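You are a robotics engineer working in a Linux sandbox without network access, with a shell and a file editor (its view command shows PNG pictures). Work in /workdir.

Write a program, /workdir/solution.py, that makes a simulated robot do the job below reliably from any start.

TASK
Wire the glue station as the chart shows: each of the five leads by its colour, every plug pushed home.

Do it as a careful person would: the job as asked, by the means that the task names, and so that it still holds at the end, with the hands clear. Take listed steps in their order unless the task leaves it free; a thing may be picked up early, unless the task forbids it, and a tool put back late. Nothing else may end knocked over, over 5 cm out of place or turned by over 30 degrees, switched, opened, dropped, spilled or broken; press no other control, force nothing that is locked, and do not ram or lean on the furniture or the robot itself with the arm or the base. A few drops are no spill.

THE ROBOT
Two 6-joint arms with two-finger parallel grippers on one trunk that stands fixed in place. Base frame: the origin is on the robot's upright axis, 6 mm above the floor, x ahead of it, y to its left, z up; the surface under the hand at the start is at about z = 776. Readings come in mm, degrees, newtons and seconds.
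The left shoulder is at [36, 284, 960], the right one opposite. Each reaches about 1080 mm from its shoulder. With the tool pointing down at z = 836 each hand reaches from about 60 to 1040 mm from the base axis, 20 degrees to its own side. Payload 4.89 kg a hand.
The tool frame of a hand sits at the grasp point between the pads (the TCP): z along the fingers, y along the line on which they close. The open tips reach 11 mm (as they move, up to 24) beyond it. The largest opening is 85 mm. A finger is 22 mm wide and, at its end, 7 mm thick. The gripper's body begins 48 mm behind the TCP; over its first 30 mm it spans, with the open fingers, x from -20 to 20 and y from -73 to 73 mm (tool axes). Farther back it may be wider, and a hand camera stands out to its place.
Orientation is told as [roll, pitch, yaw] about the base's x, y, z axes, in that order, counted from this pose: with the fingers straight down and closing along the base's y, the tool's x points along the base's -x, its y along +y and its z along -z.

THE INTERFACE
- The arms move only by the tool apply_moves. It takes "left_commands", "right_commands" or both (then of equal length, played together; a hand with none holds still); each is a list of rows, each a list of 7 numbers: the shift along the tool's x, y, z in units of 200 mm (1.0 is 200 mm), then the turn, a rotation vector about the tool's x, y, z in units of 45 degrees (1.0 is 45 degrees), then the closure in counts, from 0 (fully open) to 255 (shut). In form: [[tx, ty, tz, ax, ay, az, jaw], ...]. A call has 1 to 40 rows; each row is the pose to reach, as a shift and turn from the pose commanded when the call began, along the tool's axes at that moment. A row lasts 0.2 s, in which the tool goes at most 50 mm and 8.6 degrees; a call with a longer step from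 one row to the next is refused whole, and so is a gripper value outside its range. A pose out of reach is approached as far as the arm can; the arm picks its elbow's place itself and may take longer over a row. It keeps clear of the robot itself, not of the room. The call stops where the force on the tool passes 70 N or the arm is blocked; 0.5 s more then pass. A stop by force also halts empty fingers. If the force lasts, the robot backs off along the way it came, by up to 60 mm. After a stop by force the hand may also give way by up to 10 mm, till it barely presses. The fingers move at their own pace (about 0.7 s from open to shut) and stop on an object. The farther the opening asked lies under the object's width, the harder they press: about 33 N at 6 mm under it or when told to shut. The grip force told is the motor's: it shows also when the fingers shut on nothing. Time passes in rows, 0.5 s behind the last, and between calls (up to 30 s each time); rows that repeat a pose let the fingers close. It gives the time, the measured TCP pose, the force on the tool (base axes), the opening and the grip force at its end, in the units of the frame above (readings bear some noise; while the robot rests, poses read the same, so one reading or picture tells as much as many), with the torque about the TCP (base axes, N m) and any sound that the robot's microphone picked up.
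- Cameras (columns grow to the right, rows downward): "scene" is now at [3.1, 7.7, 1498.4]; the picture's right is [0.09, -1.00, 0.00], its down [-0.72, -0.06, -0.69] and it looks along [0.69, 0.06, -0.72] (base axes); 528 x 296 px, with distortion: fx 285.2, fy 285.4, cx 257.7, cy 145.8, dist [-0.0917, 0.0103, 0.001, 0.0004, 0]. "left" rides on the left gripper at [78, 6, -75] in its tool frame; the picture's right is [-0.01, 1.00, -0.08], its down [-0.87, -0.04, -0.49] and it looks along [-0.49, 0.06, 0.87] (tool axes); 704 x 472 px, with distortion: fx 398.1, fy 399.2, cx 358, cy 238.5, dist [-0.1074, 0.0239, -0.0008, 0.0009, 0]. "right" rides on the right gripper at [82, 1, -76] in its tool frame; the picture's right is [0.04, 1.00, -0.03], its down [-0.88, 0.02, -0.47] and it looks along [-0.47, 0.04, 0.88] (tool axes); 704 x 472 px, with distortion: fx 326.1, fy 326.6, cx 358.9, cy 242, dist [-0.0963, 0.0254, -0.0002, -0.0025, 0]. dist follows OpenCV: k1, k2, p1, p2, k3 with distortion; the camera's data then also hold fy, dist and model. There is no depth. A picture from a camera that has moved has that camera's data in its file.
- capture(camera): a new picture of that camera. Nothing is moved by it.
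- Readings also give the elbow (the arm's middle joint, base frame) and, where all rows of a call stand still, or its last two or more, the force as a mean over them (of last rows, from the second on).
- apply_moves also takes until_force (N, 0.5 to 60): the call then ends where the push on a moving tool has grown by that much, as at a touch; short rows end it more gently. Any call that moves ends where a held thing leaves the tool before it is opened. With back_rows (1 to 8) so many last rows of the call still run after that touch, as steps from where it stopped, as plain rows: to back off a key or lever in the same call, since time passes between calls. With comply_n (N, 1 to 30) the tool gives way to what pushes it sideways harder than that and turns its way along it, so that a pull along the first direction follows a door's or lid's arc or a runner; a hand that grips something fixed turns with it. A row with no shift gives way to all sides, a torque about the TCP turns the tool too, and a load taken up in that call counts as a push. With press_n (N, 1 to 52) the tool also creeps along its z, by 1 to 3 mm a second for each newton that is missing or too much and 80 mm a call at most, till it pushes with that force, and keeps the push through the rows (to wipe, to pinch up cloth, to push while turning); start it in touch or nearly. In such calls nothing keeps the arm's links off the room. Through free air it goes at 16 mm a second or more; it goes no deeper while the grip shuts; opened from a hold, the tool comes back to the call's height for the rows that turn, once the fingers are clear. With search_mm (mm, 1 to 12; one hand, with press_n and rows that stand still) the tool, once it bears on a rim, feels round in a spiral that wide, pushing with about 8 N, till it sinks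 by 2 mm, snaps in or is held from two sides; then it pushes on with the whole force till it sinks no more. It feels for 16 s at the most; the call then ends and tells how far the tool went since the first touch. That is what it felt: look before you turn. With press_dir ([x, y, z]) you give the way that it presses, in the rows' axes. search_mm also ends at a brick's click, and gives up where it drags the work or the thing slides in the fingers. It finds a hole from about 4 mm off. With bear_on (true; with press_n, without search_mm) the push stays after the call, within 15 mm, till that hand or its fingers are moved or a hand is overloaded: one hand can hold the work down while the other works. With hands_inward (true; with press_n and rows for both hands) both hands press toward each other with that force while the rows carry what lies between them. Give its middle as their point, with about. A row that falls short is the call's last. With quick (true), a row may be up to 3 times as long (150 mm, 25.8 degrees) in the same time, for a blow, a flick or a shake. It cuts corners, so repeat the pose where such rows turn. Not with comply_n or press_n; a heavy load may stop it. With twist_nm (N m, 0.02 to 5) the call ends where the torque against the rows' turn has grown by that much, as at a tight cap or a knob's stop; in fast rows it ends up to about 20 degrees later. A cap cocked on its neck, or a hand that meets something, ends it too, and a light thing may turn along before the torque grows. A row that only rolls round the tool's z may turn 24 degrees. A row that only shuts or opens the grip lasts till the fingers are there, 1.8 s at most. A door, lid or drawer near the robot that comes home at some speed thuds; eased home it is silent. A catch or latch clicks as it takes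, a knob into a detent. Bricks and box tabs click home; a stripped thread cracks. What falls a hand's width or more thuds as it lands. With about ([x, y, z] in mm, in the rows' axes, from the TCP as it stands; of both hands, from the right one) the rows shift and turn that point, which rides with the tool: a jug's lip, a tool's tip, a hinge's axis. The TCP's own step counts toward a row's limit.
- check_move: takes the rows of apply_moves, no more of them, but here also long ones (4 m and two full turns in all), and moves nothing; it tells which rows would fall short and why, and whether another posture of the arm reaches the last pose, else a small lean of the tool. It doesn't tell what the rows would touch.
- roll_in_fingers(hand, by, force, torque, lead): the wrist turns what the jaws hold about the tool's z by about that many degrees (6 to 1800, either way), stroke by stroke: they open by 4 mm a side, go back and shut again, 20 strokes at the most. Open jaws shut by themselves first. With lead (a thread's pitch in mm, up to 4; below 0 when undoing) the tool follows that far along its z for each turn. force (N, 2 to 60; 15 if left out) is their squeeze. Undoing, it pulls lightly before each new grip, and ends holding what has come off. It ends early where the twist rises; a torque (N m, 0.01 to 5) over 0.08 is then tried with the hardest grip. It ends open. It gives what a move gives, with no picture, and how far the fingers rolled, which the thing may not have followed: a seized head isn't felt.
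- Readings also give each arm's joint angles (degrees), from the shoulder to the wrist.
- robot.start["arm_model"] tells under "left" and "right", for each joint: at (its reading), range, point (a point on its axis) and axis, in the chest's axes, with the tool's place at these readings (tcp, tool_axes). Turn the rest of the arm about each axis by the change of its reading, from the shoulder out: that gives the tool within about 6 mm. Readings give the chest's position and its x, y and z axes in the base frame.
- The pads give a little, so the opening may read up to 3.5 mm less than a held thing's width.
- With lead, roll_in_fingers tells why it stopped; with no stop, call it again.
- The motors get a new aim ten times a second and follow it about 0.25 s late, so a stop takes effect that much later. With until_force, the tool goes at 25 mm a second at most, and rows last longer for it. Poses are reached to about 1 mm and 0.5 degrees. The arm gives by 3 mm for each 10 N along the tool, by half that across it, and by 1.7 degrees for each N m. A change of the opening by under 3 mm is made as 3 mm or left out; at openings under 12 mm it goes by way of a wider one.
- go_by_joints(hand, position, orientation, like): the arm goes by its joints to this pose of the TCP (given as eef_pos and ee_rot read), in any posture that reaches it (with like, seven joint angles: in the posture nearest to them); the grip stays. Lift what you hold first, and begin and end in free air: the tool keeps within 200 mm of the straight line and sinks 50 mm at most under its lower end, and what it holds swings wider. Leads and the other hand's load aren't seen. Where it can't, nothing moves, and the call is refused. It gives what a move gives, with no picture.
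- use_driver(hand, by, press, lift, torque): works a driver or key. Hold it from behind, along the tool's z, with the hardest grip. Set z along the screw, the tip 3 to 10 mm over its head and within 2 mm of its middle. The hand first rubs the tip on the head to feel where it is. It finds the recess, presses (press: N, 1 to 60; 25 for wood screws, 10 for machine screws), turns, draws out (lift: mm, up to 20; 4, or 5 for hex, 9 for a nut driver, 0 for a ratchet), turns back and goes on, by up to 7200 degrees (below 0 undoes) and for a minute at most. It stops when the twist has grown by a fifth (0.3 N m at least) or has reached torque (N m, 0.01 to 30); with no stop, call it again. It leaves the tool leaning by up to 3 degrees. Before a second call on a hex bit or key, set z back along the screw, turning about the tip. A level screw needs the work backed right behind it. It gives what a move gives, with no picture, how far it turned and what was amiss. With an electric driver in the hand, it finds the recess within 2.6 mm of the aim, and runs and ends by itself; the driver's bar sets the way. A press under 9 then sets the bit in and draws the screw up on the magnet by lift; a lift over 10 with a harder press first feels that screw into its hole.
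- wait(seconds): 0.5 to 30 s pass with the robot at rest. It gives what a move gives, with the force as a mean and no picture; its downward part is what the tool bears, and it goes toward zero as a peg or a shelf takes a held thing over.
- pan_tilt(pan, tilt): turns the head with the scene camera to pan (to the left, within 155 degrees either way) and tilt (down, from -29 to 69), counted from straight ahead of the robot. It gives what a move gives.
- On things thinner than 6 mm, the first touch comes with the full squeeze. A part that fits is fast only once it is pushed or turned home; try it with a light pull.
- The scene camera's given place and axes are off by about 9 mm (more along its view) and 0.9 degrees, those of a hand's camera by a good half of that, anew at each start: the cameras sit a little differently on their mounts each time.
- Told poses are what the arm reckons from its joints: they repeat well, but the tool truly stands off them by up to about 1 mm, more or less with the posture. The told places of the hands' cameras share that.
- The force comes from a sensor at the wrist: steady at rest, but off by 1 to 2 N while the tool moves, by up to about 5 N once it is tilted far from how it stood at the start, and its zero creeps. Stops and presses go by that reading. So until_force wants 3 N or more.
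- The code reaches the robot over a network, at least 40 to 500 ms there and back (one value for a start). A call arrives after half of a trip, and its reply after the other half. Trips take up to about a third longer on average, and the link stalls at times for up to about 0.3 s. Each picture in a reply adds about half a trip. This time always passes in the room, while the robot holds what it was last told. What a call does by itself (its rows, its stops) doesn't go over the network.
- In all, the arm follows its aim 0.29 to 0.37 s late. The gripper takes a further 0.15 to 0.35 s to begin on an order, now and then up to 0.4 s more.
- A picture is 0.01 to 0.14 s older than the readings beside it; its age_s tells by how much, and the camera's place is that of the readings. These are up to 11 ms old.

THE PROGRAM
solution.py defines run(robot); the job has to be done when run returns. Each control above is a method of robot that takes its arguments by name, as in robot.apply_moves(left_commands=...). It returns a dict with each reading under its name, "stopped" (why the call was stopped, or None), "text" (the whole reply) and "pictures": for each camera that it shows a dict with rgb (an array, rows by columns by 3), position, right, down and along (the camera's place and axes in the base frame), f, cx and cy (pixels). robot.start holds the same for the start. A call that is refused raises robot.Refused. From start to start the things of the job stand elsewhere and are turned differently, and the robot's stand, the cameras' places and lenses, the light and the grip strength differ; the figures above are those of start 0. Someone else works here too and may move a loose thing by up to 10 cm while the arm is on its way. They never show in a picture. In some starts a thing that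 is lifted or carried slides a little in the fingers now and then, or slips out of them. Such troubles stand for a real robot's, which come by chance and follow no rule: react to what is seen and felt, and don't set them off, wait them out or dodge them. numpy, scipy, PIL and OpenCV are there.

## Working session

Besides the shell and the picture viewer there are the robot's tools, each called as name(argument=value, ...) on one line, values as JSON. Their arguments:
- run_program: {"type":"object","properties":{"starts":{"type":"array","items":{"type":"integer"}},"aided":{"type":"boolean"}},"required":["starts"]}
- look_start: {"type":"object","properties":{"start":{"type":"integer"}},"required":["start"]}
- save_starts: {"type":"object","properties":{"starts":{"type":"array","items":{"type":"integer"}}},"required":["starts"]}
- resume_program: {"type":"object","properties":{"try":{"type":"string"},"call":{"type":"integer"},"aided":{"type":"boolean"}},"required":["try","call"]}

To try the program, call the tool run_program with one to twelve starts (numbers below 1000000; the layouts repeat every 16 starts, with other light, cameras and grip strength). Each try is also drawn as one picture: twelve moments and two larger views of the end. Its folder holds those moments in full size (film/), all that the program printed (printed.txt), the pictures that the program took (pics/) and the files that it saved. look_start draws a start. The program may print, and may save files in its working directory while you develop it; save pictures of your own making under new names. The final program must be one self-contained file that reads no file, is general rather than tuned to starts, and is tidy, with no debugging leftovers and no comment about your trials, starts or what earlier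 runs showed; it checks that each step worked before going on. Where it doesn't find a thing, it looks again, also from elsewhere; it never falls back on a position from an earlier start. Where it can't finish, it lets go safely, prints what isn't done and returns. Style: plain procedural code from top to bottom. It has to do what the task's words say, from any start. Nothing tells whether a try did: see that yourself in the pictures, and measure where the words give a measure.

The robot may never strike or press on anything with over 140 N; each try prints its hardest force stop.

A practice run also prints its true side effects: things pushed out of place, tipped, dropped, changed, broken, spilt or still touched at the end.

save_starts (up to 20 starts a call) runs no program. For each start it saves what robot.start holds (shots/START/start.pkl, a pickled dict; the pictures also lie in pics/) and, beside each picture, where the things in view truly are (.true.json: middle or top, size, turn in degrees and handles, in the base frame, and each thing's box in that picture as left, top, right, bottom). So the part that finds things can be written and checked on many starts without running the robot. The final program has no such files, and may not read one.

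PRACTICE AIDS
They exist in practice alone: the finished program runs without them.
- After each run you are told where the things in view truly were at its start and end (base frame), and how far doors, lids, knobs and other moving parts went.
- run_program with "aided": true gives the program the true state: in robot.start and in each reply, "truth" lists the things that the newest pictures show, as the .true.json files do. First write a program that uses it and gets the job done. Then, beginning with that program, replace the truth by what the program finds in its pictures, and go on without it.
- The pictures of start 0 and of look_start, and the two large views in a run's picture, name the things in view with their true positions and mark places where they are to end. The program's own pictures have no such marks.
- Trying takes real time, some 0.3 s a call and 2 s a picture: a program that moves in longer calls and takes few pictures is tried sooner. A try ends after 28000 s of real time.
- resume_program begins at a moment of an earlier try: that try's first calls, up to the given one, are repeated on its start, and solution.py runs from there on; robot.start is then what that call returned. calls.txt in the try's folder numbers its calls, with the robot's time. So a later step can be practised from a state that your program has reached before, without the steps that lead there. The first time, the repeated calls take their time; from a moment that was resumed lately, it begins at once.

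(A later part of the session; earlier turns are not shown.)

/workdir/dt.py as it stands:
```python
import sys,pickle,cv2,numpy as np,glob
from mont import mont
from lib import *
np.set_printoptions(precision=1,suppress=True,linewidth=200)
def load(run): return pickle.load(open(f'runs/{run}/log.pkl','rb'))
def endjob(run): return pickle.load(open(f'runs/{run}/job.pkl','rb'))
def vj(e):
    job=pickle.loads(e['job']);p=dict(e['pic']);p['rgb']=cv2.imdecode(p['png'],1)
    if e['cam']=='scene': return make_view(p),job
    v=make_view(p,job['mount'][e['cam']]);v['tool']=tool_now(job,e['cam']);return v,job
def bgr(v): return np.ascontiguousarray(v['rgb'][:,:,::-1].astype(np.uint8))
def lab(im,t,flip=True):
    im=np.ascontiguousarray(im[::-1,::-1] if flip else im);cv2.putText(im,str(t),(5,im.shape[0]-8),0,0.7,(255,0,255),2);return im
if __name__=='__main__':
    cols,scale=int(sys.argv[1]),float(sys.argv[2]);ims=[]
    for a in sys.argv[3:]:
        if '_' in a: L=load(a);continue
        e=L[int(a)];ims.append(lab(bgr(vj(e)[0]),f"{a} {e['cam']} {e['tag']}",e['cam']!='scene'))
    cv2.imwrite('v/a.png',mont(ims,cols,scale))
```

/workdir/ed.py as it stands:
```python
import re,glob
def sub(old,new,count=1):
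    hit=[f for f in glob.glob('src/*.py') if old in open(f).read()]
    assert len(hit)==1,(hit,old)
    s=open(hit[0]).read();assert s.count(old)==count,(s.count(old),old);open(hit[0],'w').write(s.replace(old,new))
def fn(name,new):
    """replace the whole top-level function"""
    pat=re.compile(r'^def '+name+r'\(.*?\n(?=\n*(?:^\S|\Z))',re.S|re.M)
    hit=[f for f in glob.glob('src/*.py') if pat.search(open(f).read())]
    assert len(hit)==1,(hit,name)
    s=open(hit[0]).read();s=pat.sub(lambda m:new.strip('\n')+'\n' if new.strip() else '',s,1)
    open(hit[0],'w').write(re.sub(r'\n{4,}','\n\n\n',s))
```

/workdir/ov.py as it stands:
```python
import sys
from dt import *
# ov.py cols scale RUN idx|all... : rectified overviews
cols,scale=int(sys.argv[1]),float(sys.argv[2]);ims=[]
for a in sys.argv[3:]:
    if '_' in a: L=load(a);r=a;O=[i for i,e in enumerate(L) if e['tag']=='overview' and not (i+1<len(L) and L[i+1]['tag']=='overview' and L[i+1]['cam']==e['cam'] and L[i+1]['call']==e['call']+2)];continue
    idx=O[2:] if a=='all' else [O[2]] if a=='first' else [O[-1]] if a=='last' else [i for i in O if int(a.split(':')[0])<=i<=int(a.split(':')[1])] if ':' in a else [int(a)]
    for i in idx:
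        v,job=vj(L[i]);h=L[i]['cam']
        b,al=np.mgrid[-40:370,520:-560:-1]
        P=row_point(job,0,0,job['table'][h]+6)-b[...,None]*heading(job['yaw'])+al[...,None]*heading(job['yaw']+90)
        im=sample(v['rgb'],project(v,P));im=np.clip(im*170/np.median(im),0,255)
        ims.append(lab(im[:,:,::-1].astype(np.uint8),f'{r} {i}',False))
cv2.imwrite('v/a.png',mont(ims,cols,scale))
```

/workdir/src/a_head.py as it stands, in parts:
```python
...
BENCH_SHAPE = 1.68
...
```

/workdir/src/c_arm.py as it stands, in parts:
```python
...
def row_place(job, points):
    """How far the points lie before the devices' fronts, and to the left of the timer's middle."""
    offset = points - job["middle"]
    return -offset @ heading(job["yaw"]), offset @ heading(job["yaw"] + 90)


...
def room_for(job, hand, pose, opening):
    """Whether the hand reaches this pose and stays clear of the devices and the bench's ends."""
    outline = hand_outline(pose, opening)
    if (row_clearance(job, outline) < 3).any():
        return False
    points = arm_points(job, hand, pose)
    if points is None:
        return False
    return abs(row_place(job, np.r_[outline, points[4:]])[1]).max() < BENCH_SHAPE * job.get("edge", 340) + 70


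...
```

```bash
cd /workdir && cat src/i_work.py src/y_job.py src/z_run.py
```

```text
# ---------------------------------------------------------------- handling the leads

def opening_now(job, hand):
    return job["now"][hand + "_opening"]


def holding(job, hand):
    return job["now"][hand + "_grip_force"] > 4


def force_now(job, hand):
    return np.array(job["now"][hand + "_contact_force"], float)


def nudge(job, hand, shift, **options):
    return move(job, hand, [shifted(job["aim"][hand], shift)], **options)


def set_fingers(job, hand, opening):
    return nudge(job, hand, 0 * UP, opening=opening, rest=2)


def heard(job, sound, since):
    return any(sound in noise for noise in job["sounds"][since:])


def inspect_plug(job, hand, plug, grip):
    """Looks at a plug from close by; gives the map and the plug in it, which may be None."""
    target = at_height((plug["middle"] + grip["point"]) / 2, job["table"][hand] + PLUG_RADIUS)
    poses = (looking_pose(job, hand, target, grip["yaw"] + share * (job["yaw"] - grip["yaw"]), tilt, distance)
             for distance in (235 + grip["back"] / 2, 360) for tilt in (3, 15, 28) for share in (0, 0.3, 0.6, 1))
    pose = next((pose for pose in poses if room_for(job, hand, pose, WIDE)), None)
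    if pose is not None:
        travel(job, hand, pose, WIDE)
    top = scan(job, [look(job, hand)], target, (170, 170))
    return top, same_plug(hanging_ends(job, top, plug["colour"]) if plug["hanging"] else top["plugs"], plug, 30)


def measure_lie(job, hand, top, plug):
    """Looks at a plug from both sides to see how far it dips its pin and how high it lies."""
    above, eyes, sights = job["aim"][hand], [top["eye"]], [plug]
    for side in (-90, 90):
        poses = (shifted(above, far * heading(plug["yaw"] + side)) for far in (110, 75, 40))
        for pose in (pose for pose in poses if room_for(job, hand, pose, WIDE)):
            move(job, hand, [pose], rest=1)
            view = look(job, hand)
            seen = same_plug(find_plugs(top_view(job, [view], plug["middle"], (70, 70)), plug["colour"]), plug, 20)
            if seen and abs(wrap(seen["yaw"] - plug["yaw"])) < 25:
                eyes.append(view["place"])
                sights.append(seen)
                break
    if length(np.ptp(eyes, 0)) < 70:
        return
    lines = np.array([seen["middle"] for seen in sights]) - eyes
    axis = np.linalg.svd(np.cross(lines, heading([seen["yaw"] for seen in sights])))[2][-1]
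    pitch = np.degrees(np.arcsin(-axis[2])) * np.sign(axis @ heading(plug["yaw"]))
    # A slanting plug has its middle off the bench, by about a millimetre for four degrees.
    rise = triangulate(np.array(eyes), lines)[0][2] - plug["middle"][2]
    if pitch > 3.2:
        plug["pitch"] = min(pitch, 4 + 3.7 * max(rise, 0), 30)
    elif pitch < -3.2 and rise > 2.2:
        plug["pitch"] = max(1.25 * pitch, -3.7 * rise, -20)
    slope = np.sin(np.radians(plug["pitch"]))
    lift = rise - 15 * abs(slope)
    plug["raised"] = float(lift * (lift > 3.5) + 28 * max(-slope, 0))
    plug["front"] = plug["front"] + lines[0] * plug["raised"] / lines[0, 2]


def let_go(job, hand):
    """Opens the fingers a little, draws them back along their own line and sheds any cable."""
    set_fingers(job, hand, max(opening_now(job, hand), 12) + 9)
    nudge(job, hand, -65 * tool_now(job, hand)[1][:, 2], step=18, until_force=SNAG)
    if row_clearance(job, hand_outline(job["aim"][hand], WIDE)).min() > 3:
        set_fingers(job, hand, WIDE)


def get_clear(job, hand):
    """Raises the open hand slowly out of the leads' reach, and slips off a loop that holds a finger."""
    low = job["aim"][hand]
    before, along = row_place(job, low[0])
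    highs = ((row_point(job, max(before, out), share * along, job["middle"][2] + 280), *low[1:])
             for out in (130, 230) for share in (1, 0.5, 0))
    high = next((pose for pose in highs if room_for(job, hand, pose, WIDE)), low)
    for aside, twirl in ((80, 0), (-80, 0), (0, 70), (0, -70)):
        if not move(job, hand, [high], until_force=SNAG):
            return
        slack = (low[0] + aside * heading(job["yaw"] + 90), low[1] + twirl, low[2])
        move(job, hand, [low] + [slack] * room_to_grip(job, hand, slack, WIDE), until_force=SNAG)


def spread_fingers(job, hand, openings, sink):
    """Presses on what the fingertips stand on and opens them step by step, which draws it aside."""
    nudge(job, hand, -2.7 * UP, rest=1)
    for opening in openings:
        nudge(job, hand, -sink * UP, opening=opening, rest=2)


def reach_down(job, hand, grip):
    """Lowers the fingertips beside a lead and clears away what they land on; gives their height left."""
    pose, opening, body = grip["pose"], grip["opening"], grip["kind"] == "body"
    spread = next((opening + more for more in (20, 13, 7) if room_to_grip(job, hand, pose, opening + more)), opening)
    for strokes_left in (4, 3, 2, 1, 0):
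        move(job, hand, [shifted(pose, (3.5 if body else -5) * UP)], step=2.5, until_force=4)
        left = job["aim"][hand][0][2] - pose[0][2]
        if left < (5.5 if body else 2.2) or not strokes_left:
            return left
        above = shifted(pose, (left + 12) * UP)
        if left > 6.5 and grip["kind"] != "cable" and strokes_left % 2 == 0:
            # From the top of a plug the fingertips slide down its sides and get behind its neighbour.
            move(job, hand, [above])
            set_fingers(job, hand, 6)
            move(job, hand, [pose], step=2.5, until_force=4)
            spread_fingers(job, hand, (9.3, 12.6, 16, spread), 1.5)
        else:
            spread_fingers(job, hand, (spread,), 1)
        move(job, hand, [above])
        set_fingers(job, hand, opening)


def take(job, hand, grip):
    """Grips a lead on the bench; gives the TCP's height above the bench, or None if nothing is held."""
    job["tried"].append((grip["point"], grip["yaw"]))
    if travel(job, hand, shifted(grip["pose"], 24 * UP), grip["opening"]):
        return None
    left, depth = reach_down(job, hand, grip), 0.7 + tip_depth(grip["tilt"], 12)
    # Fingertips that stand higher than a plug's flanks would ride over it.
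    if left < 6:
        # The fingers grow longer as they close, so they need a little room above what they touched.
        nudge(job, hand, (depth - tip_depth(grip["tilt"], grip["opening"])) * UP)
        set_fingers(job, hand, 2 if grip["kind"] == "cable" else 9)
    if not holding(job, hand):
        let_go(job, hand)
        return None
    if grip["kind"] == "work":
        set_fingers(job, hand, 5)
    # A pin under another cable is drawn out from under it before it is lifted.
    drawn = shifted(job["aim"][hand], 2 * UP - grip["draw"] * heading(grip["yaw"] + grip["flip"]))
    if grip["draw"] and room_to_grip(job, hand, drawn, 13):
        move(job, hand, [drawn], until_force=SNAG)
    return depth + left * (abs(left) > 2)


def carry(job, hand, pose):
    """Carries a held lead low over the others to a pose; tells whether it got there, held as before."""
    width, ends = opening_now(job, hand), []
    for position, yaw, tilt in (job["aim"][hand], pose):
        over = at_height(position, job["middle"][2] + 55)
        away = over - max(100 - row_place(job, over)[0], 0) * heading(job["yaw"])
        ends.append([(over, yaw, tilt), (away, yaw, tilt)])
    stopped = move(job, hand, ends[0] + ends[1][::-1] + [pose], step=25, rest=1, until_force=SNAG)
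    return not stopped and holding(job, hand) and opening_now(job, hand) > width - 3


def swing_over(job, hand, pose, pivot):
    """Takes a held loop towards a pose in an arch, so that it stays off what lies under it."""
    start = job["aim"][hand]
    track = np.linspace(np.hstack(start), np.hstack(pose), 9)[1:-1]
    rises = np.sqrt(np.maximum(length(start[0] - pivot) ** 2 - length(track[:, :3] - pivot) ** 2, 0))
    move(job, hand, [(point[:3] + (45 + 0.85 * rise) * UP, *point[3:]) for point, rise in zip(track, rises)],
         step=25, until_force=SNAG)


def lay_down(job, hand, poses):
    """Lays the held lead down at the first of the poses that it can be carried to, and lets go."""
    for pose in filter(None, poses):
        if not holding(job, hand):
            break
        if carry(job, hand, shifted(pose, 18 * UP)):
            move(job, hand, [shifted(pose, 1.5 * UP)], step=3, until_force=4)
            break
    let_go(job, hand)


# ---------------------------------------------------------------- plugging in

def short_of(job, hand, pose):
    return (pose[0] - tool_now(job, hand)[0]) @ heading(job["yaw"])


def push(job, hand, goal, limit, zero):
    """Pushes towards a pose until the plug snaps home or the load is limit newtons over zero.

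    A side load jams the pin, so each step also gives way to the sideways force.
    """
    ahead, since = heading(job["yaw"]), len(job["sounds"])
    for _ in range(40):
        force, way = force_now(job, hand) - zero, goal[0] - tool_now(job, hand)[0]
        load = -force @ ahead
        if load > (12 if heard(job, "snap", since) else limit) or way @ ahead < 0 or length(np.cross(way, ahead)) > 4.5:
            break
        step = np.clip((limit + 2 - load) / 3, 0.7, 2.5)
        if nudge(job, hand, step * ahead + np.clip((force + load * ahead) / 7, -1.2, 1.2), rest=1):
            break


def ease_off(job, hand, zero):
    ahead = heading(job["yaw"])
    nudge(job, hand, min((force_now(job, hand) - zero) @ ahead, 0) / 3.2 * ahead)


def wiggle(job, hand, radius):
    """Takes the hand once round a small circle about the plug's axis, upwards first."""
    aim, aside = job["aim"][hand], heading(job["yaw"] + 90)
    ring = [shifted(aim, radius * (np.cos(turn) * UP + np.sin(turn) * aside)) for turn in np.radians(range(0, 361, 40))]
    move(job, hand, ring + [aim], step=2, rest=1)


def push_boot(job, hand, name, short, drop):
    """Takes a plug in its socket by the boot, where the fingers bear on its back, and pushes hard.

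    Tells whether there was a plug to push.
    """
    ahead, level = heading(job["yaw"]), home_pose(job, hand, name, drop)
    goal, since = shifted(level, -14 * ahead), len(job["sounds"])
    for behind in short + np.array([31, 39, 47, 55]):
        set_fingers(job, hand, 22)
        move(job, hand, [shifted(level, -behind * ahead)], step=8)
        set_fingers(job, hand, 8)
        if opening_now(job, hand) < 10.5:
            break
    zero = force_now(job, hand)
    if not move(job, hand, [goal], step=2, until_force=4):
        return False
    set_fingers(job, hand, 1)
    for limit, radius in ((42, 2), (46, 3.5), (52, 2.5), (55, 4.5)):
        push(job, hand, goal, limit, zero)
        if not heard(job, "snap", since):
            wiggle(job, hand, radius)
        if heard(job, "snap", since):
            break
    ease_off(job, hand, zero)
    return True


def find_hole(job, hand, colour, home):
    """Sets the held plug into the socket that it stands before; tells whether it went in."""
    ahead, aside = heading(job["yaw"]), heading(job["yaw"] + 90)
    clear = -(1.15 * PINS[colour] + 5) * ahead
    for up, left in ((0.7, 0), (3.5, 0), (-2.2, 0), (6, 0), (0.7, 2.7), (0.7, -2.7)):
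        aim = shifted(home, up * UP + left * aside)
        move(job, hand, [shifted(aim, clear)], rest=1)
        look(job, hand)  # DEV
        zero, since = force_now(job, hand), len(job["sounds"])
        move(job, hand, [aim], step=2, until_force=5)
        push(job, hand, shifted(aim, 4 * ahead), 20, zero)
        ease_off(job, hand, zero)
        # A pin that has found the hole resists a light pull.
        if heard(job, "snap", since) or nudge(job, hand, -6 * ahead, step=0.8, until_force=5):
            return True
        move(job, hand, [shifted(aim, clear)], step=8)
        if opening_now(job, hand) < 10:
            break
    return False


def plug_in(job, hand, colour, name, drop):
    """Pushes the held plug home in a socket and lets go; False if it never got into the hole."""
    home, since = home_pose(job, hand, name, drop), len(job["sounds"])
    if not (carry(job, hand, shifted(home, -(1.15 * PINS[colour] + 10) * heading(job["yaw"])))
            and find_hole(job, hand, colour, home)):
        return False
    short = max(short_of(job, hand, home), 0)
    if all(heard(job, "snap", since) or push_boot(job, hand, name, short, level) for level in BOOT_DROPS):
        job["done"].add(name)
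        job["snapped"][name] = heard(job, "snap", since)
    let_go(job, hand)
    look(job, hand)  # DEV
    return True


def looks_home(job, hand, name, colour):
    """Looks down at a socket; tells whether a plug of this colour covers its middle and stands out from it."""
    socket, ahead, aside = job["sockets"][hand][name], heading(job["yaw"]), heading(job["yaw"] + 90)
    poses = (looking_pose(job, hand, socket, job["yaw"], tilt, distance)
             for tilt in (5, 12, 20, 28, 36) for distance in (250, 300))
    pose = next((pose for pose in poses if room_for(job, hand, pose, WIDE)), None)
    if pose is None:
        return False
    travel(job, hand, pose, WIDE)
    top = top_view(job, [look(job, hand)], socket - 40 * ahead, (110, 90))
    layer = ramp(top["value"], 0.7, 0.5) if colour == "black" else lead_hues(top["rgb"])[colour]
    s, t = np.mgrid[-2:2.1:1, -3:3.1:1][..., None]
    shares = [map_values(top, layer, socket - (out + s) * ahead + t * aside).mean() for out in (0, 23, 27, 31)]
    dbg("HOME", name, np.array(shares))  # DEV
    return shares[0] > 0.7 and np.median(shares[1:]) > 0.6


def check_socket(job, colour, name):
    """Looks at a plug that was put in. If it does not look home, pushes it again or finds it gone."""
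    hand = "left" if row_place(job, job["sockets"]["left"][name])[1] > 20 else "right"
    if looks_home(job, hand, name, colour) and job["snapped"][name]:
        return
    since = len(job["sounds"])
    travel(job, hand, shifted(home_pose(job, hand, name, 45), -40 * heading(job["yaw"])), 22)
    if not push_boot(job, hand, name, 0, BOOT_DROPS[0]):
        job["done"].remove(name)
    job["snapped"][name] |= heard(job, "snap", since)
    let_go(job, hand)



# ---------------------------------------------------------------- the job

def new_job(robot):
    """Everything that is known about the robot and the station."""
    job = {"robot": robot, "now": dict(robot.start), "sounds": [], "sockets": {hand: {} for hand in SIDE},
           "done": set(), "snapped": {}, "tried": [], "doubts": [], "setbacks": [], "lifted": [], "hand": "right",
           "table": {}, "arms": {}, "aim": {}, "lean": {}, "jaw": {}, "mount": {}, "camera": {}}
    for hand in SIDE:
        job["arms"][hand] = {key: np.array(value, float) for key, value in robot.start["arm_model"][hand].items()}
        job["aim"][hand] = (None, 0.0, 0.0)
        job["aim"][hand] = pose_now(job, hand)
        job["lean"][hand], job["jaw"][hand], job["mount"][hand] = 0.0, 0.0, np.zeros(6)
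        position, axes = tool_now(job, hand)
        job["camera"][hand] = (np.array(robot.start["pictures"][hand]["position"]) - position) @ axes
    return job

def survey(job):
    """Measures the sockets and the bench; tells whether that worked."""
    if not find_timer(job):
        return False
    for hand in SIDE:
        if not any(survey_side(job, hand, back) for back in (0, 30, 60)) or not feel_table(job, hand):
            return False
    share_sockets(job)
    return True


def loose_plugs(job, top, least):
    """The plugs in the map that still have to go in: the clear ones first, and those near the devices."""
    def belief(plug):
        return plug["score"] - 0.15 * sum(length(plug["middle"] - place) < 15 for place in job["doubts"])

    plugs = []
    for colour in WIRING:
        own = [plug for plug in top["plugs"] if plug["colour"] == colour and belief(plug) > least]
        plugs += sorted(own, key=belief, reverse=True)[:len(open_sockets(job, colour))]
    return sorted(plugs, key=lambda plug: max(1.1 - belief(plug), 0) + row_place(job, plug["middle"])[0] / 30000)


def leads_in_turn(job):
    """The unfinished leads: first one that is half done, last one that has given much trouble."""
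    def turn(colour):
        return 5 * len(open_sockets(job, colour)) + 2 * max(job["setbacks"].count(colour) - 7, 0)

    return sorted((colour for colour in WIRING if open_sockets(job, colour)), key=turn)


def in_the_way(job, plugs, colour):
    """The other leads' plugs that would be hard to get at under this lead, the outermost first."""
    if len(open_sockets(job, colour)) < 2:
        return []
    places = [(*row_place(job, plug["middle"]), plug) for plug in plugs]
    swept = [*row_place(job, loop_roots(job, colour))[1], *(along for _, along, plug in places if plug["colour"] == colour)]
    return [plug for before, along, plug in sorted(places, key=lambda place: -place[0])
            if plug["colour"] != colour and plug["score"] > 1 and job["setbacks"].count(plug["colour"]) < 4
            and before < 92 and min(swept) - 30 < along < max(swept) + 50]


def best_grips(job, top, plugs):
    """Each hand's best grip on each of the plugs as (hand, grip), the easiest first."""
    grips = [(hand, choose_grip(job, hand, top, plug), plug["yaw"] / 90 - plug["middle"][1] / 200)
             for plug in plugs for hand in SIDE]
    grips = sorted((entry for entry in grips if entry[1]), key=lambda entry: entry[1]["cost"] + SIDE[entry[0]] * entry[2])
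    return [(hand, grip) for hand, grip, _ in grips]


def socket_for(job, hand, plug, plugs):
    """The socket in this hand's reach that keeps the lead's two ends from crossing, or None."""
    names = sockets_in_reach(job, hand, plug["colour"])
    for other in plugs:
        if other is not plug and other["colour"] == plug["colour"]:
            leftward = heading(plug["yaw"] + 90) + heading(other["yaw"] + 90)
            names = names[::-1] if (other["middle"] - plug["middle"]) @ leftward > 0 else names
    return next(iter(names), None)


def work_on(job, hand, top, plug, grip, name):
    """Puts a plug into the named socket, or else lays it where that is easier."""
    near, close = inspect_plug(job, hand, plug, grip) if grip["back"] < 130 else (top, plug)
    grip = close and choose_grip(job, hand, near, close)
    if grip and grip["kind"] == "work" and name:
        measure_lie(job, hand, near, close)
        grip = choose_grip(job, hand, near, close)
    height = grip and take(job, hand, grip)
    if not height or (grip["kind"] != "cable" and opening_now(job, hand) < 10.5):
        job["doubts"].append(plug["middle"])
    if not height:
        return
    fit = grip["kind"] == "work" and name and 10.5 < opening_now(job, hand) < 15
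    if not (fit and plug_in(job, hand, plug["colour"], name, hold_drop(close, height, opening_now(job, hand) / 2))):
        spot = hauling_spot(job, hand, plug, grip) if plug["hanging"] else free_spot(job, hand, top, plug, grip)
        lay_down(job, hand, [spot, grip["pose"]])
    if job["done"] and (name not in job["done"] or grip["cost"] > 3):
        get_clear(job, hand)


def uncover(job, top, colour, plugs):
    """Lifts a slack loop off the lead of this colour and lays it aside; tells whether it set about that."""
    plugs = sorted(plugs, key=lambda plug: plug["colour"] != colour)
    for loop in WIRING:
        if job["lifted"].count((loop, colour)) > 1 + job["setbacks"].count(colour) // 3 or not lies_on(job, top, loop, colour):
            continue
        for hand, grip in best_grips(job, top, bight_ends(job, top, loop)):
            spot = loop_spot(job, hand, top, loop, grip, plugs)
            if spot:
                job["hand"] = hand
                job["lifted"].append((loop, colour))
                dbg("LOOP", loop, colour, hand, grip["point"], spot)  # DEV
                if take(job, hand, grip):
                    swing_over(job, hand, *spot)
                    lay_down(job, hand, [spot[0], grip["pose"]])
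                    get_clear(job, hand)
                return True
    return False


def next_step(job, misses):
    """Looks over the bench and does the next thing for the lead in turn; tells whether there was one."""
    if misses:
        job["hand"] = OTHER[job["hand"]]
    top = overview(job, job["hand"], misses // 2)
    plugs = loose_plugs(job, top, 0.95 if misses < 4 else 0.7)
    for colour in leads_in_turn(job)[:1 if misses < 3 else None]:
        if uncover(job, top, colour, plugs):
            return True
        own = [plug for plug in plugs if plug["colour"] == colour]
        if len(own) < len(open_sockets(job, colour)):
            own += hanging_ends(job, top, colour)
        for plug in in_the_way(job, plugs, colour) + own:
            for hand, grip in best_grips(job, top, [plug])[:1]:
                name = socket_for(job, hand, plug, plugs) if plug["colour"] == colour else None
                job["hand"] = hand
                dbg("PLUG", plug["colour"], plug["middle"], round(plug["yaw"]), round(plug["score"], 2))  # DEV
                work_on(job, hand, top, plug, grip, name)
                if name not in job["done"]:
                    job["setbacks"].append(plug["colour"])
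                return True
    return False


def wire(job):
    """Works until every plug is in and has been seen there, or nothing more can be done."""
    misses, since = 0, len(job["sounds"])
    for _ in range(90):
        misses = 0 if next_step(job, misses) else misses + 1
        if misses == 6:
            job["doubts"].clear()
        if not leads_in_turn(job) or heard(job, "pop", since):
            since = len(job["sounds"])
            for colour in WIRING:
                for name in job["done"].intersection(WIRING[colour]):
                    check_socket(job, colour, name)
        if not leads_in_turn(job) or misses > 3 * len(OVERVIEWS):
            return


def run(robot):
    job = new_job(robot)
    if survey(job):
        wire(job)
    for hand in SIDE:
        park(job, hand)
    for colour in WIRING:
        for name in WIRING[colour]:
            if name not in job["done"]:
                print(f"Not done: the {colour} lead is not plugged into {name}.")
            elif not job["snapped"][name]:
                print(f"Not done: the {colour} plug in {name} did not snap home.")
```

```bash
cd /workdir && python - <<'E'
from ed import *
sub('''    return abs(row_place(job, np.r_[outline, points[4:]])[1]).max() < BENCH_SHAPE * job.get("edge", 340) + 70''','''    return bool(abs(row_place(job, np.r_[outline, points[4:]])[1]).max() < BENCH_SHAPE * job.get("edge", 340) + 70)''')
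E
cat build.sh; cat dev/wrap.py; bash build.sh dev; cat summ.py
```

```text
#!/bin/bash
# build.sh final | dev | dev main.py     (lines ending in "# DEV" are dropped in final)
cd /workdir
cat src/[a-y]_*.py > lib.py
if [ "$1" = final ]; then cat lib.py src/z_run.py | grep -v '# DEV$' > solution.py
else cat lib.py ${2:-src/z_run.py} dev/wrap.py > solution.py; fi
cat src/z_run.py >> lib.py; echo 'def dbg(*a): print(*a)' >> lib.py
python -c "import solution" && wc -l solution.py


# ======== dev logging
import pickle as _pk, time as _tm, builtins as _bi, traceback as _tb
np.set_printoptions(precision=1, suppress=True, linewidth=200)
_LOG = []
_T0 = _tm.time()
_JOB = {}
def dbg(*a):
    with open('trace.txt', 'a') as f: _bi.print(*a, file=f)
_call0 = call
_N = [0]
def call(job, control, **kw):
    _JOB['job'] = job
    r = _call0(job, control, **kw); _N[0] += 1
    if control == 'capture':
        c = kw['camera']; p = dict(r['pictures'][c])
        p['png'] = cv2.imencode('.png', np.asarray(p.pop('rgb')))[1]
        st = _pk.dumps({k: v for k, v in job.items() if k not in ('robot', 'now')} | {'now': {k: v for k, v in job['now'].items() if k != 'pictures'}})
        _LOG.append(dict(cam=c, pic=p, tag=_tb.extract_stack()[-3].name, call=_N[0], job=st, truth=r.get('truth')))
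        dbg(f'  #{_N[0]} pic {len(_LOG)-1} {c} {_LOG[-1]["tag"]}')
    elif control == 'apply_moves':
        h = 'left' if 'left_commands' in kw else 'right'
        dbg(f"  #{_N[0]} t={r['time_s']:.0f}/{_tm.time()-_T0:.0f} {_tb.extract_stack()[-3].name} {h} n={len(kw[h+'_commands'])}", r[h+'_eef_pos'], r[h+'_ee_rot'], 'F', r[h+'_contact_force'], 'op', r[h+'_opening'], 'g%.0f' % r[h+'_grip_force'], ('HEARD ' + str(r['heard'])) if r.get('heard') else '', (r['stopped'] or '')[:75])
    return r
def _short(x):
    if isinstance(x, dict): return '{..}' if 'rgb' in x or 'robot' in x or 'points' in x else '{' + ', '.join(f'{k}:{_short(v)}' for k, v in x.items() if k not in ('pose','front')) + '}'
    if isinstance(x, (list, tuple)): return '(' + ', '.join(_short(v) for v in x[:12]) + ')'
    if isinstance(x, np.ndarray): return str(x) if x.size < 16 else f'<{x.shape}>'
    if isinstance(x, (float, np.floating)): return f'{x:.2f}'
    return str(x)
def _traced(name):
    f = globals()[name]
    def g(*a, **k):
        r = f(*a, **k); dbg(name, _short([x for x in a[1:] if name=='measure_lie' or not isinstance(x,dict)]), '->', _short(r)); return r
    globals()[name] = g
for _n in '''find_timer survey_side feel_table work_on inspect_plug choose_grip take plug_in lay_down find_hole push_boot wiggle reach_down measure_lie looks_home check_socket uncover get_clear'''.split():
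    if _n in globals(): _traced(_n)
_run0 = run
def run(robot):
    try:
        _run0(robot)
    except Exception:
        dbg(_tb.format_exc()); raise
    finally:
        job = _JOB.get('job', {})
        _pk.dump(_LOG, open('log.pkl', 'wb'))
        _pk.dump({k: v for k, v in job.items() if k not in ('robot', 'now')}, open('job.pkl', 'wb'))
1525 solution.py
import sys,re,glob
# one line per work step; flags unusual events
for r in [x for a in sys.argv[1:] for x in sorted(glob.glob(f'runs/{a}' + ('' if '_' in a else '_*')))]:
    out=[];cur=[];pic='';t='';g='';n=0;w=0;dn=0;chk=[]
    for l in open(f'{r}/trace.txt'):
        m=re.search(r'#(\d+) t=(\S+)',l)
        if m: t=m[2];c=m[1]
        m=re.search(r' op ([\d.]+)(.*)',l)
        if m:
            op=m[1];rest=m[2];f=l.split()[2];dn+=f=='reach_down' and 'stopped' in rest
            if 'HEARD' in rest and 'HEARD snap ' not in rest: cur.append(f'!{rest.split("HEARD")[1].split("stopped")[0].strip()}#{c}')
            if 'stopped' in rest and ('changed by as much' not in rest or f in('carry','take','get_clear','swing_over')): cur.append(f'!{f}:{rest.split("):")[-1][1:48].replace("the force on the tool passed its limit at","F").replace("the held thing left the tool; the commanded","left").replace("the force on the tool changed","snag     ")[:6].strip()}#{c}')
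        m=re.search(r'pic (\d+) \w+ overview',l)
        if m: pic=m[1]
        if re.search(r'pic \d+ \w+ find_hole',l): n+=1
        if l.startswith('choose_grip'): m=re.search(r'kind:(\w+).*back:(\S+),.*draw:(\d+)',l);g=(m[1][0]+(m[2] if m[1]=='cable' else '')+('d' if m[3]!='0' else '')) if m else 'none'
        if l.startswith('measure_lie'):
            m=re.search(r'pitch:(\S+), raised:(-?[\d.]+)',l)
            if abs(float(m[1]))+float(m[2])>0: cur.append(f'p{float(m[1]):.0f}/{float(m[2]):.0f}')
        if l.startswith('reach_down'):
            left=float(l.split()[-1])
            if dn>1 or left>5.5: cur.append(f'rake{dn}:{left:.0f}')
            dn=0
        if l.startswith('take'): cur.append(g+('-MISS' if 'None' in l else '' if 11.3<float(op)<13.7 else f'({op})'))
        if l.startswith('wiggle'): w+=1
        if l.startswith('push_boot'): cur.append('B'+'~'*w+('' if 'True' in l else '-GONE'));w=0
        if l.startswith('plug_in'): cur.append((f'x{n} ' if n!=1 else '')+l.split(',')[2].strip()[:4]+('' if 'True' in l else '-FAIL'));n=0
        if l.startswith('PLUG'): col=l.split()[1][:3]+('HANG' if l.split()[-1]=='0.0' else '')
        if l.startswith('LOOP'): col='LOOP'+l.split()[1][:3]+'/'+l.split()[2][:3];hd=l.split()[3][0]
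        if l.startswith('uncover') and 'True' in l[-6:]: out.append(f"{pic}{hd}.{col} "+' '.join(cur));cur=[]
        if l.startswith('work_on'):
            if not(len(cur)==2 and cur[0]=='w' and len(cur[1])==4): out.append(f"{pic}{l[9]}.{col} "+' '.join(cur or ['UNSEEN']))
            else: out.append('+')
            cur=[]
        if l.startswith('check_socket'): out.append('CHK '+l.split(',')[1].split(')')[0]+' '+' '.join(cur) if cur else 'v');cur=[]
        if 'Error' in l or 'Refused' in l: out.append(l.strip())
    print(r[5:],t,re.sub(r'([+v])\|(?=[+v])',r'\1','|'.join(out+cur)),open(f'{r}/printed.txt').read().strip()[:200])
```

run_program(starts=[33,44,40], aided=true)

```text
start 33: the program ran to its end; ended at 1473 s after 663 calls; force stops 0; side effects: none; picture: runs/022_start33/film.png
truly, at the start (base frame, mm): black lead middle [617.0, 129.0, 700.0]; black plug middle [654.0, -13.0, 704.0], turned 147.0 degrees; black plug middle [670.0, 3.0, 704.0], turned 140.0 degrees; yellow lead middle [793.0, -161.0, 700.0]; yellow plug middle [762.0, -25.0, 704.0], turned -140.0 degrees; yellow plug middle [774.0, -13.0, 704.0], turned 162.0 degrees; red lead middle [619.0, 249.0, 701.0]; red plug middle [715.0, 145.0, 704.0], turned -166.0 degrees; red plug middle [736.0, 139.0, 704.0], turned -50.0 degrees; blue lead middle [628.0, -244.0, 702.0]; blue plug middle [662.0, -121.0, 704.0], turned -20.0 degrees; blue plug middle [705.0, -94.0, 704.0], turned -3.0 degrees; green lead middle [714.0, -344.0, 700.0]; green plug middle [611.0, -269.0, 704.0], turned 0.0 degrees; green plug middle [652.0, -227.0, 704.0], turned -173.0 degrees
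truly, at the end (base frame, mm): black lead middle [707.0, 199.0, 716.0]; black plug middle [827.0, 54.0, 737.0], turned 113.0 degrees; yellow lead middle [714.0, 143.0, 721.0]; yellow plug middle [819.0, 213.0, 737.0], turned -60.0 degrees; yellow plug middle [826.0, 97.0, 737.0], turned 93.0 degrees; red lead middle [762.0, -58.0, 724.0]; red plug middle [850.0, -181.0, 737.0], turned -134.0 degrees; red plug middle [843.0, -75.0, 737.0], turned -6.0 degrees; blue lead middle [716.0, -142.0, 712.0]; blue plug middle [839.0, 11.0, 737.0], turned -19.0 degrees; blue plug middle [856.0, -289.0, 737.0], turned 60.0 degrees; green lead middle [764.0, -219.0, 716.0]; green plug middle [831.0, -33.0, 737.0], turned 10.0 degrees; green plug middle [852.0, -397.0, 737.0], turned -48.0 degrees
truly, parts that move: bench cleaner bottle trigger turns from 0 (shut) to 20 (open) degrees: -0 at the start, -0 to -0 on the way, -0 at the end

start 44: the program ran to its end; ended at 2537 s after 1154 calls; force stops 0; side effects: none; picture: runs/022_start44/film.png
truly, at the start (base frame, mm): black lead middle [678.0, 225.0, 768.0]; black plug middle [577.0, 93.0, 767.0], turned 162.0 degrees; black plug middle [620.0, 108.0, 767.0], turned -66.0 degrees; yellow lead middle [729.0, -260.0, 763.0]; yellow plug middle [789.0, -94.0, 767.0], turned 122.0 degrees; yellow plug middle [831.0, -175.0, 767.0], turned -160.0 degrees; red lead middle [717.0, 295.0, 766.0]; red plug middle [773.0, 134.0, 767.0], turned -43.0 degrees; red plug middle [809.0, 155.0, 767.0], turned 25.0 degrees; blue lead middle [663.0, -138.0, 764.0]; blue plug middle [715.0, 23.0, 767.0], turned -26.0 degrees; blue plug middle [752.0, 6.0, 767.0], turned -24.0 degrees; green lead middle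 [589.0, -243.0, 765.0]; green plug middle [582.0, -66.0, 767.0], turned 6.0 degrees; green plug middle [588.0, -117.0, 767.0], turned 5.0 degrees
truly, at the end (base frame, mm): black lead middle [798.0, 29.0, 797.0]; black plug middle [825.0, 26.0, 801.0], turned 94.0 degrees; black plug middle [807.0, 87.0, 781.0], turned -14.0 degrees; yellow lead middle [763.0, 148.0, 803.0]; yellow plug middle [822.0, 203.0, 801.0], turned -81.0 degrees; yellow plug middle [826.0, 71.0, 801.0], turned 61.0 degrees; red lead middle [777.0, -55.0, 806.0]; red plug middle [840.0, -109.0, 801.0], turned 106.0 degrees; red plug middle [843.0, -231.0, 801.0], turned -89.0 degrees; blue lead middle [780.0, -215.0, 784.0]; blue plug middle [837.0, -19.0, 801.0], turned -64.0 degrees; blue plug middle [847.0, -350.0, 802.0], turned 114.0 degrees; green lead middle [795.0, -276.0, 786.0]; green plug middle [828.0, -64.0, 801.0], turned 56.0 degrees; green plug middle [840.0, -468.0, 801.0], turned -89.0 degrees
truly, parts that move: bench cleaner bottle trigger turns from 0 (shut) to 20 (open) degrees: -0 at the start, -0 to -0 on the way, -0 at the end
Not done: the black lead is not plugged into power supply.

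start 40: the program ran to its end; ended at 1506 s after 594 calls; force stops 0; side effects: none; picture: runs/022_start40/film.png
truly, at the start (base frame, mm): black lead middle [595.0, 122.0, 795.0]; black plug middle [573.0, -42.0, 799.0], turned -140.0 degrees; black plug middle [663.0, -35.0, 799.0], turned -126.0 degrees; yellow lead middle [801.0, -308.0, 826.0]; yellow plug middle [725.0, -170.0, 799.0], turned 32.0 degrees; yellow plug middle [763.0, -150.0, 799.0], turned 51.0 degrees; red lead middle [740.0, 143.0, 795.0]; red plug middle [715.0, -39.0, 799.0], turned -145.0 degrees; red plug middle [774.0, -16.0, 799.0], turned 143.0 degrees; blue lead middle [680.0, -276.0, 795.0]; blue plug middle [618.0, -108.0, 799.0], turned -60.0 degrees; blue plug middle [659.0, -98.0, 799.0], turned -27.0 degrees; green lead middle [562.0, -293.0, 795.0]; green plug middle [530.0, -135.0, 799.0], turned 46.0 degrees; green plug middle [571.0, -129.0, 799.0], turned -174.0 degrees; bench cleaner bottle middle [1043.0, -531.0, 913.0], turned -170.0 degrees
truly, at the end (base frame, mm): black lead middle [655.0, 187.0, 810.0]; black plug middle [800.0, 18.0, 835.0], turned 34.0 degrees; black plug middle [781.0, 362.0, 835.0], turned 156.0 degrees; yellow lead middle [745.0, 186.0, 840.0]; yellow plug middle [800.0, 65.0, 835.0], turned 93.0 degrees; yellow plug middle [792.0, 202.0, 835.0], turned 92.0 degrees; red lead middle [692.0, -142.0, 814.0]; red plug middle [819.0, -121.0, 835.0], turned -105.0 degrees; red plug middle [826.0, -247.0, 835.0], turned 93.0 degrees; blue lead middle [687.0, -218.0, 814.0]; blue plug middle [814.0, -28.0, 835.0], turned -23.0 degrees; blue plug middle [833.0, -370.0, 835.0], turned 64.0 degrees; green lead middle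 [699.0, -291.0, 810.0]; green plug middle [805.0, -76.0, 835.0], turned -22.0 degrees; green plug middle [828.0, -494.0, 835.0], turned 40.0 degrees
```

```bash
cd /workdir && python summ.py 022 && python ov.py 4 0.4 022_start44 all
```

```text
022_start33 1473/2039 33r.yel rake7:10 b-MISS|36r.yel rake7:6 b-MISS|39r.yel b|42r.yel p5/0 w toy |+++++|84l.LOOPyel/red rake2:1 c28(3.2)|86r.LOOPyel/red c28(3.6)|88l.red rake3:4 bd|91l.red rake5:3 wd glue|+|105r.LOOPyel/bla rake2:0 c94(3.6)|107l.LOOPyel/bla c40-MISS|109l.bla c88-MISS|112l.bla c52(3.6)|115l.bla p11/0 w B powe|+vvvvvvvvvv 
022_start40 1506/2030 33l.red b|36r.yel b|39r.yel b|++++++|83l.LOOPyel/red rake5:4 c52-MISS|85l.red wd VALV|92l.red w|95r.red w(14.5) glue|101l.LOOPyel/bla rake4:-0 c52(3.7)|103l.LOOPyel/bla c40(3.7)|105r.LOOPred/bla c40(3.7) !swing_over:snag#474 !carry:snag#475|107l.LOOPred/bla rake5:3 c70-MISS|109l.bla wd powe|+vvvvvvvvvv 
022_start44 2537/4040 33l.red w|36r.blu w|39r.yel c136(3.6)|41r.yel p3/0 w toy |+|54r.LOOPyel/blu c28-MISS|56l.LOOPyel/blu c58(4.0)|+|65r.blu p7/0 rake7:10 w-MISS|70r.blu rake7:8 wd-MISS|75r.blu rake6:9 wd-MISS|+|99l.LOOPyel/red c28-MISS|+|120l.LOOPyel/red c82-MISS|128l.red c76(4.0)|+|150r.red rake6:-0 !take:snag#644 wd glue|157r.LOOPyel/blu rake5:4 c28(4.8) !carry:snag#691|165r.LOOPyel/bla c40(4.0)|173r.bla rake5:0 w(14.0) POWE|186r.bla rake5:4 c88(4.0) !carry:snag#842|195l.bla rake5:4 c52-MISS|204l.LOOPyel/bla rake2:0 c46(3.6) !get_clear:snag#932 !get_clear:snag#933 !get_clear:snag#934|214r.blu rake5:4 c40-MISS|225r.blu b|228r.blu b|+ Not done: the black lead is not plugged into power supply.
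```

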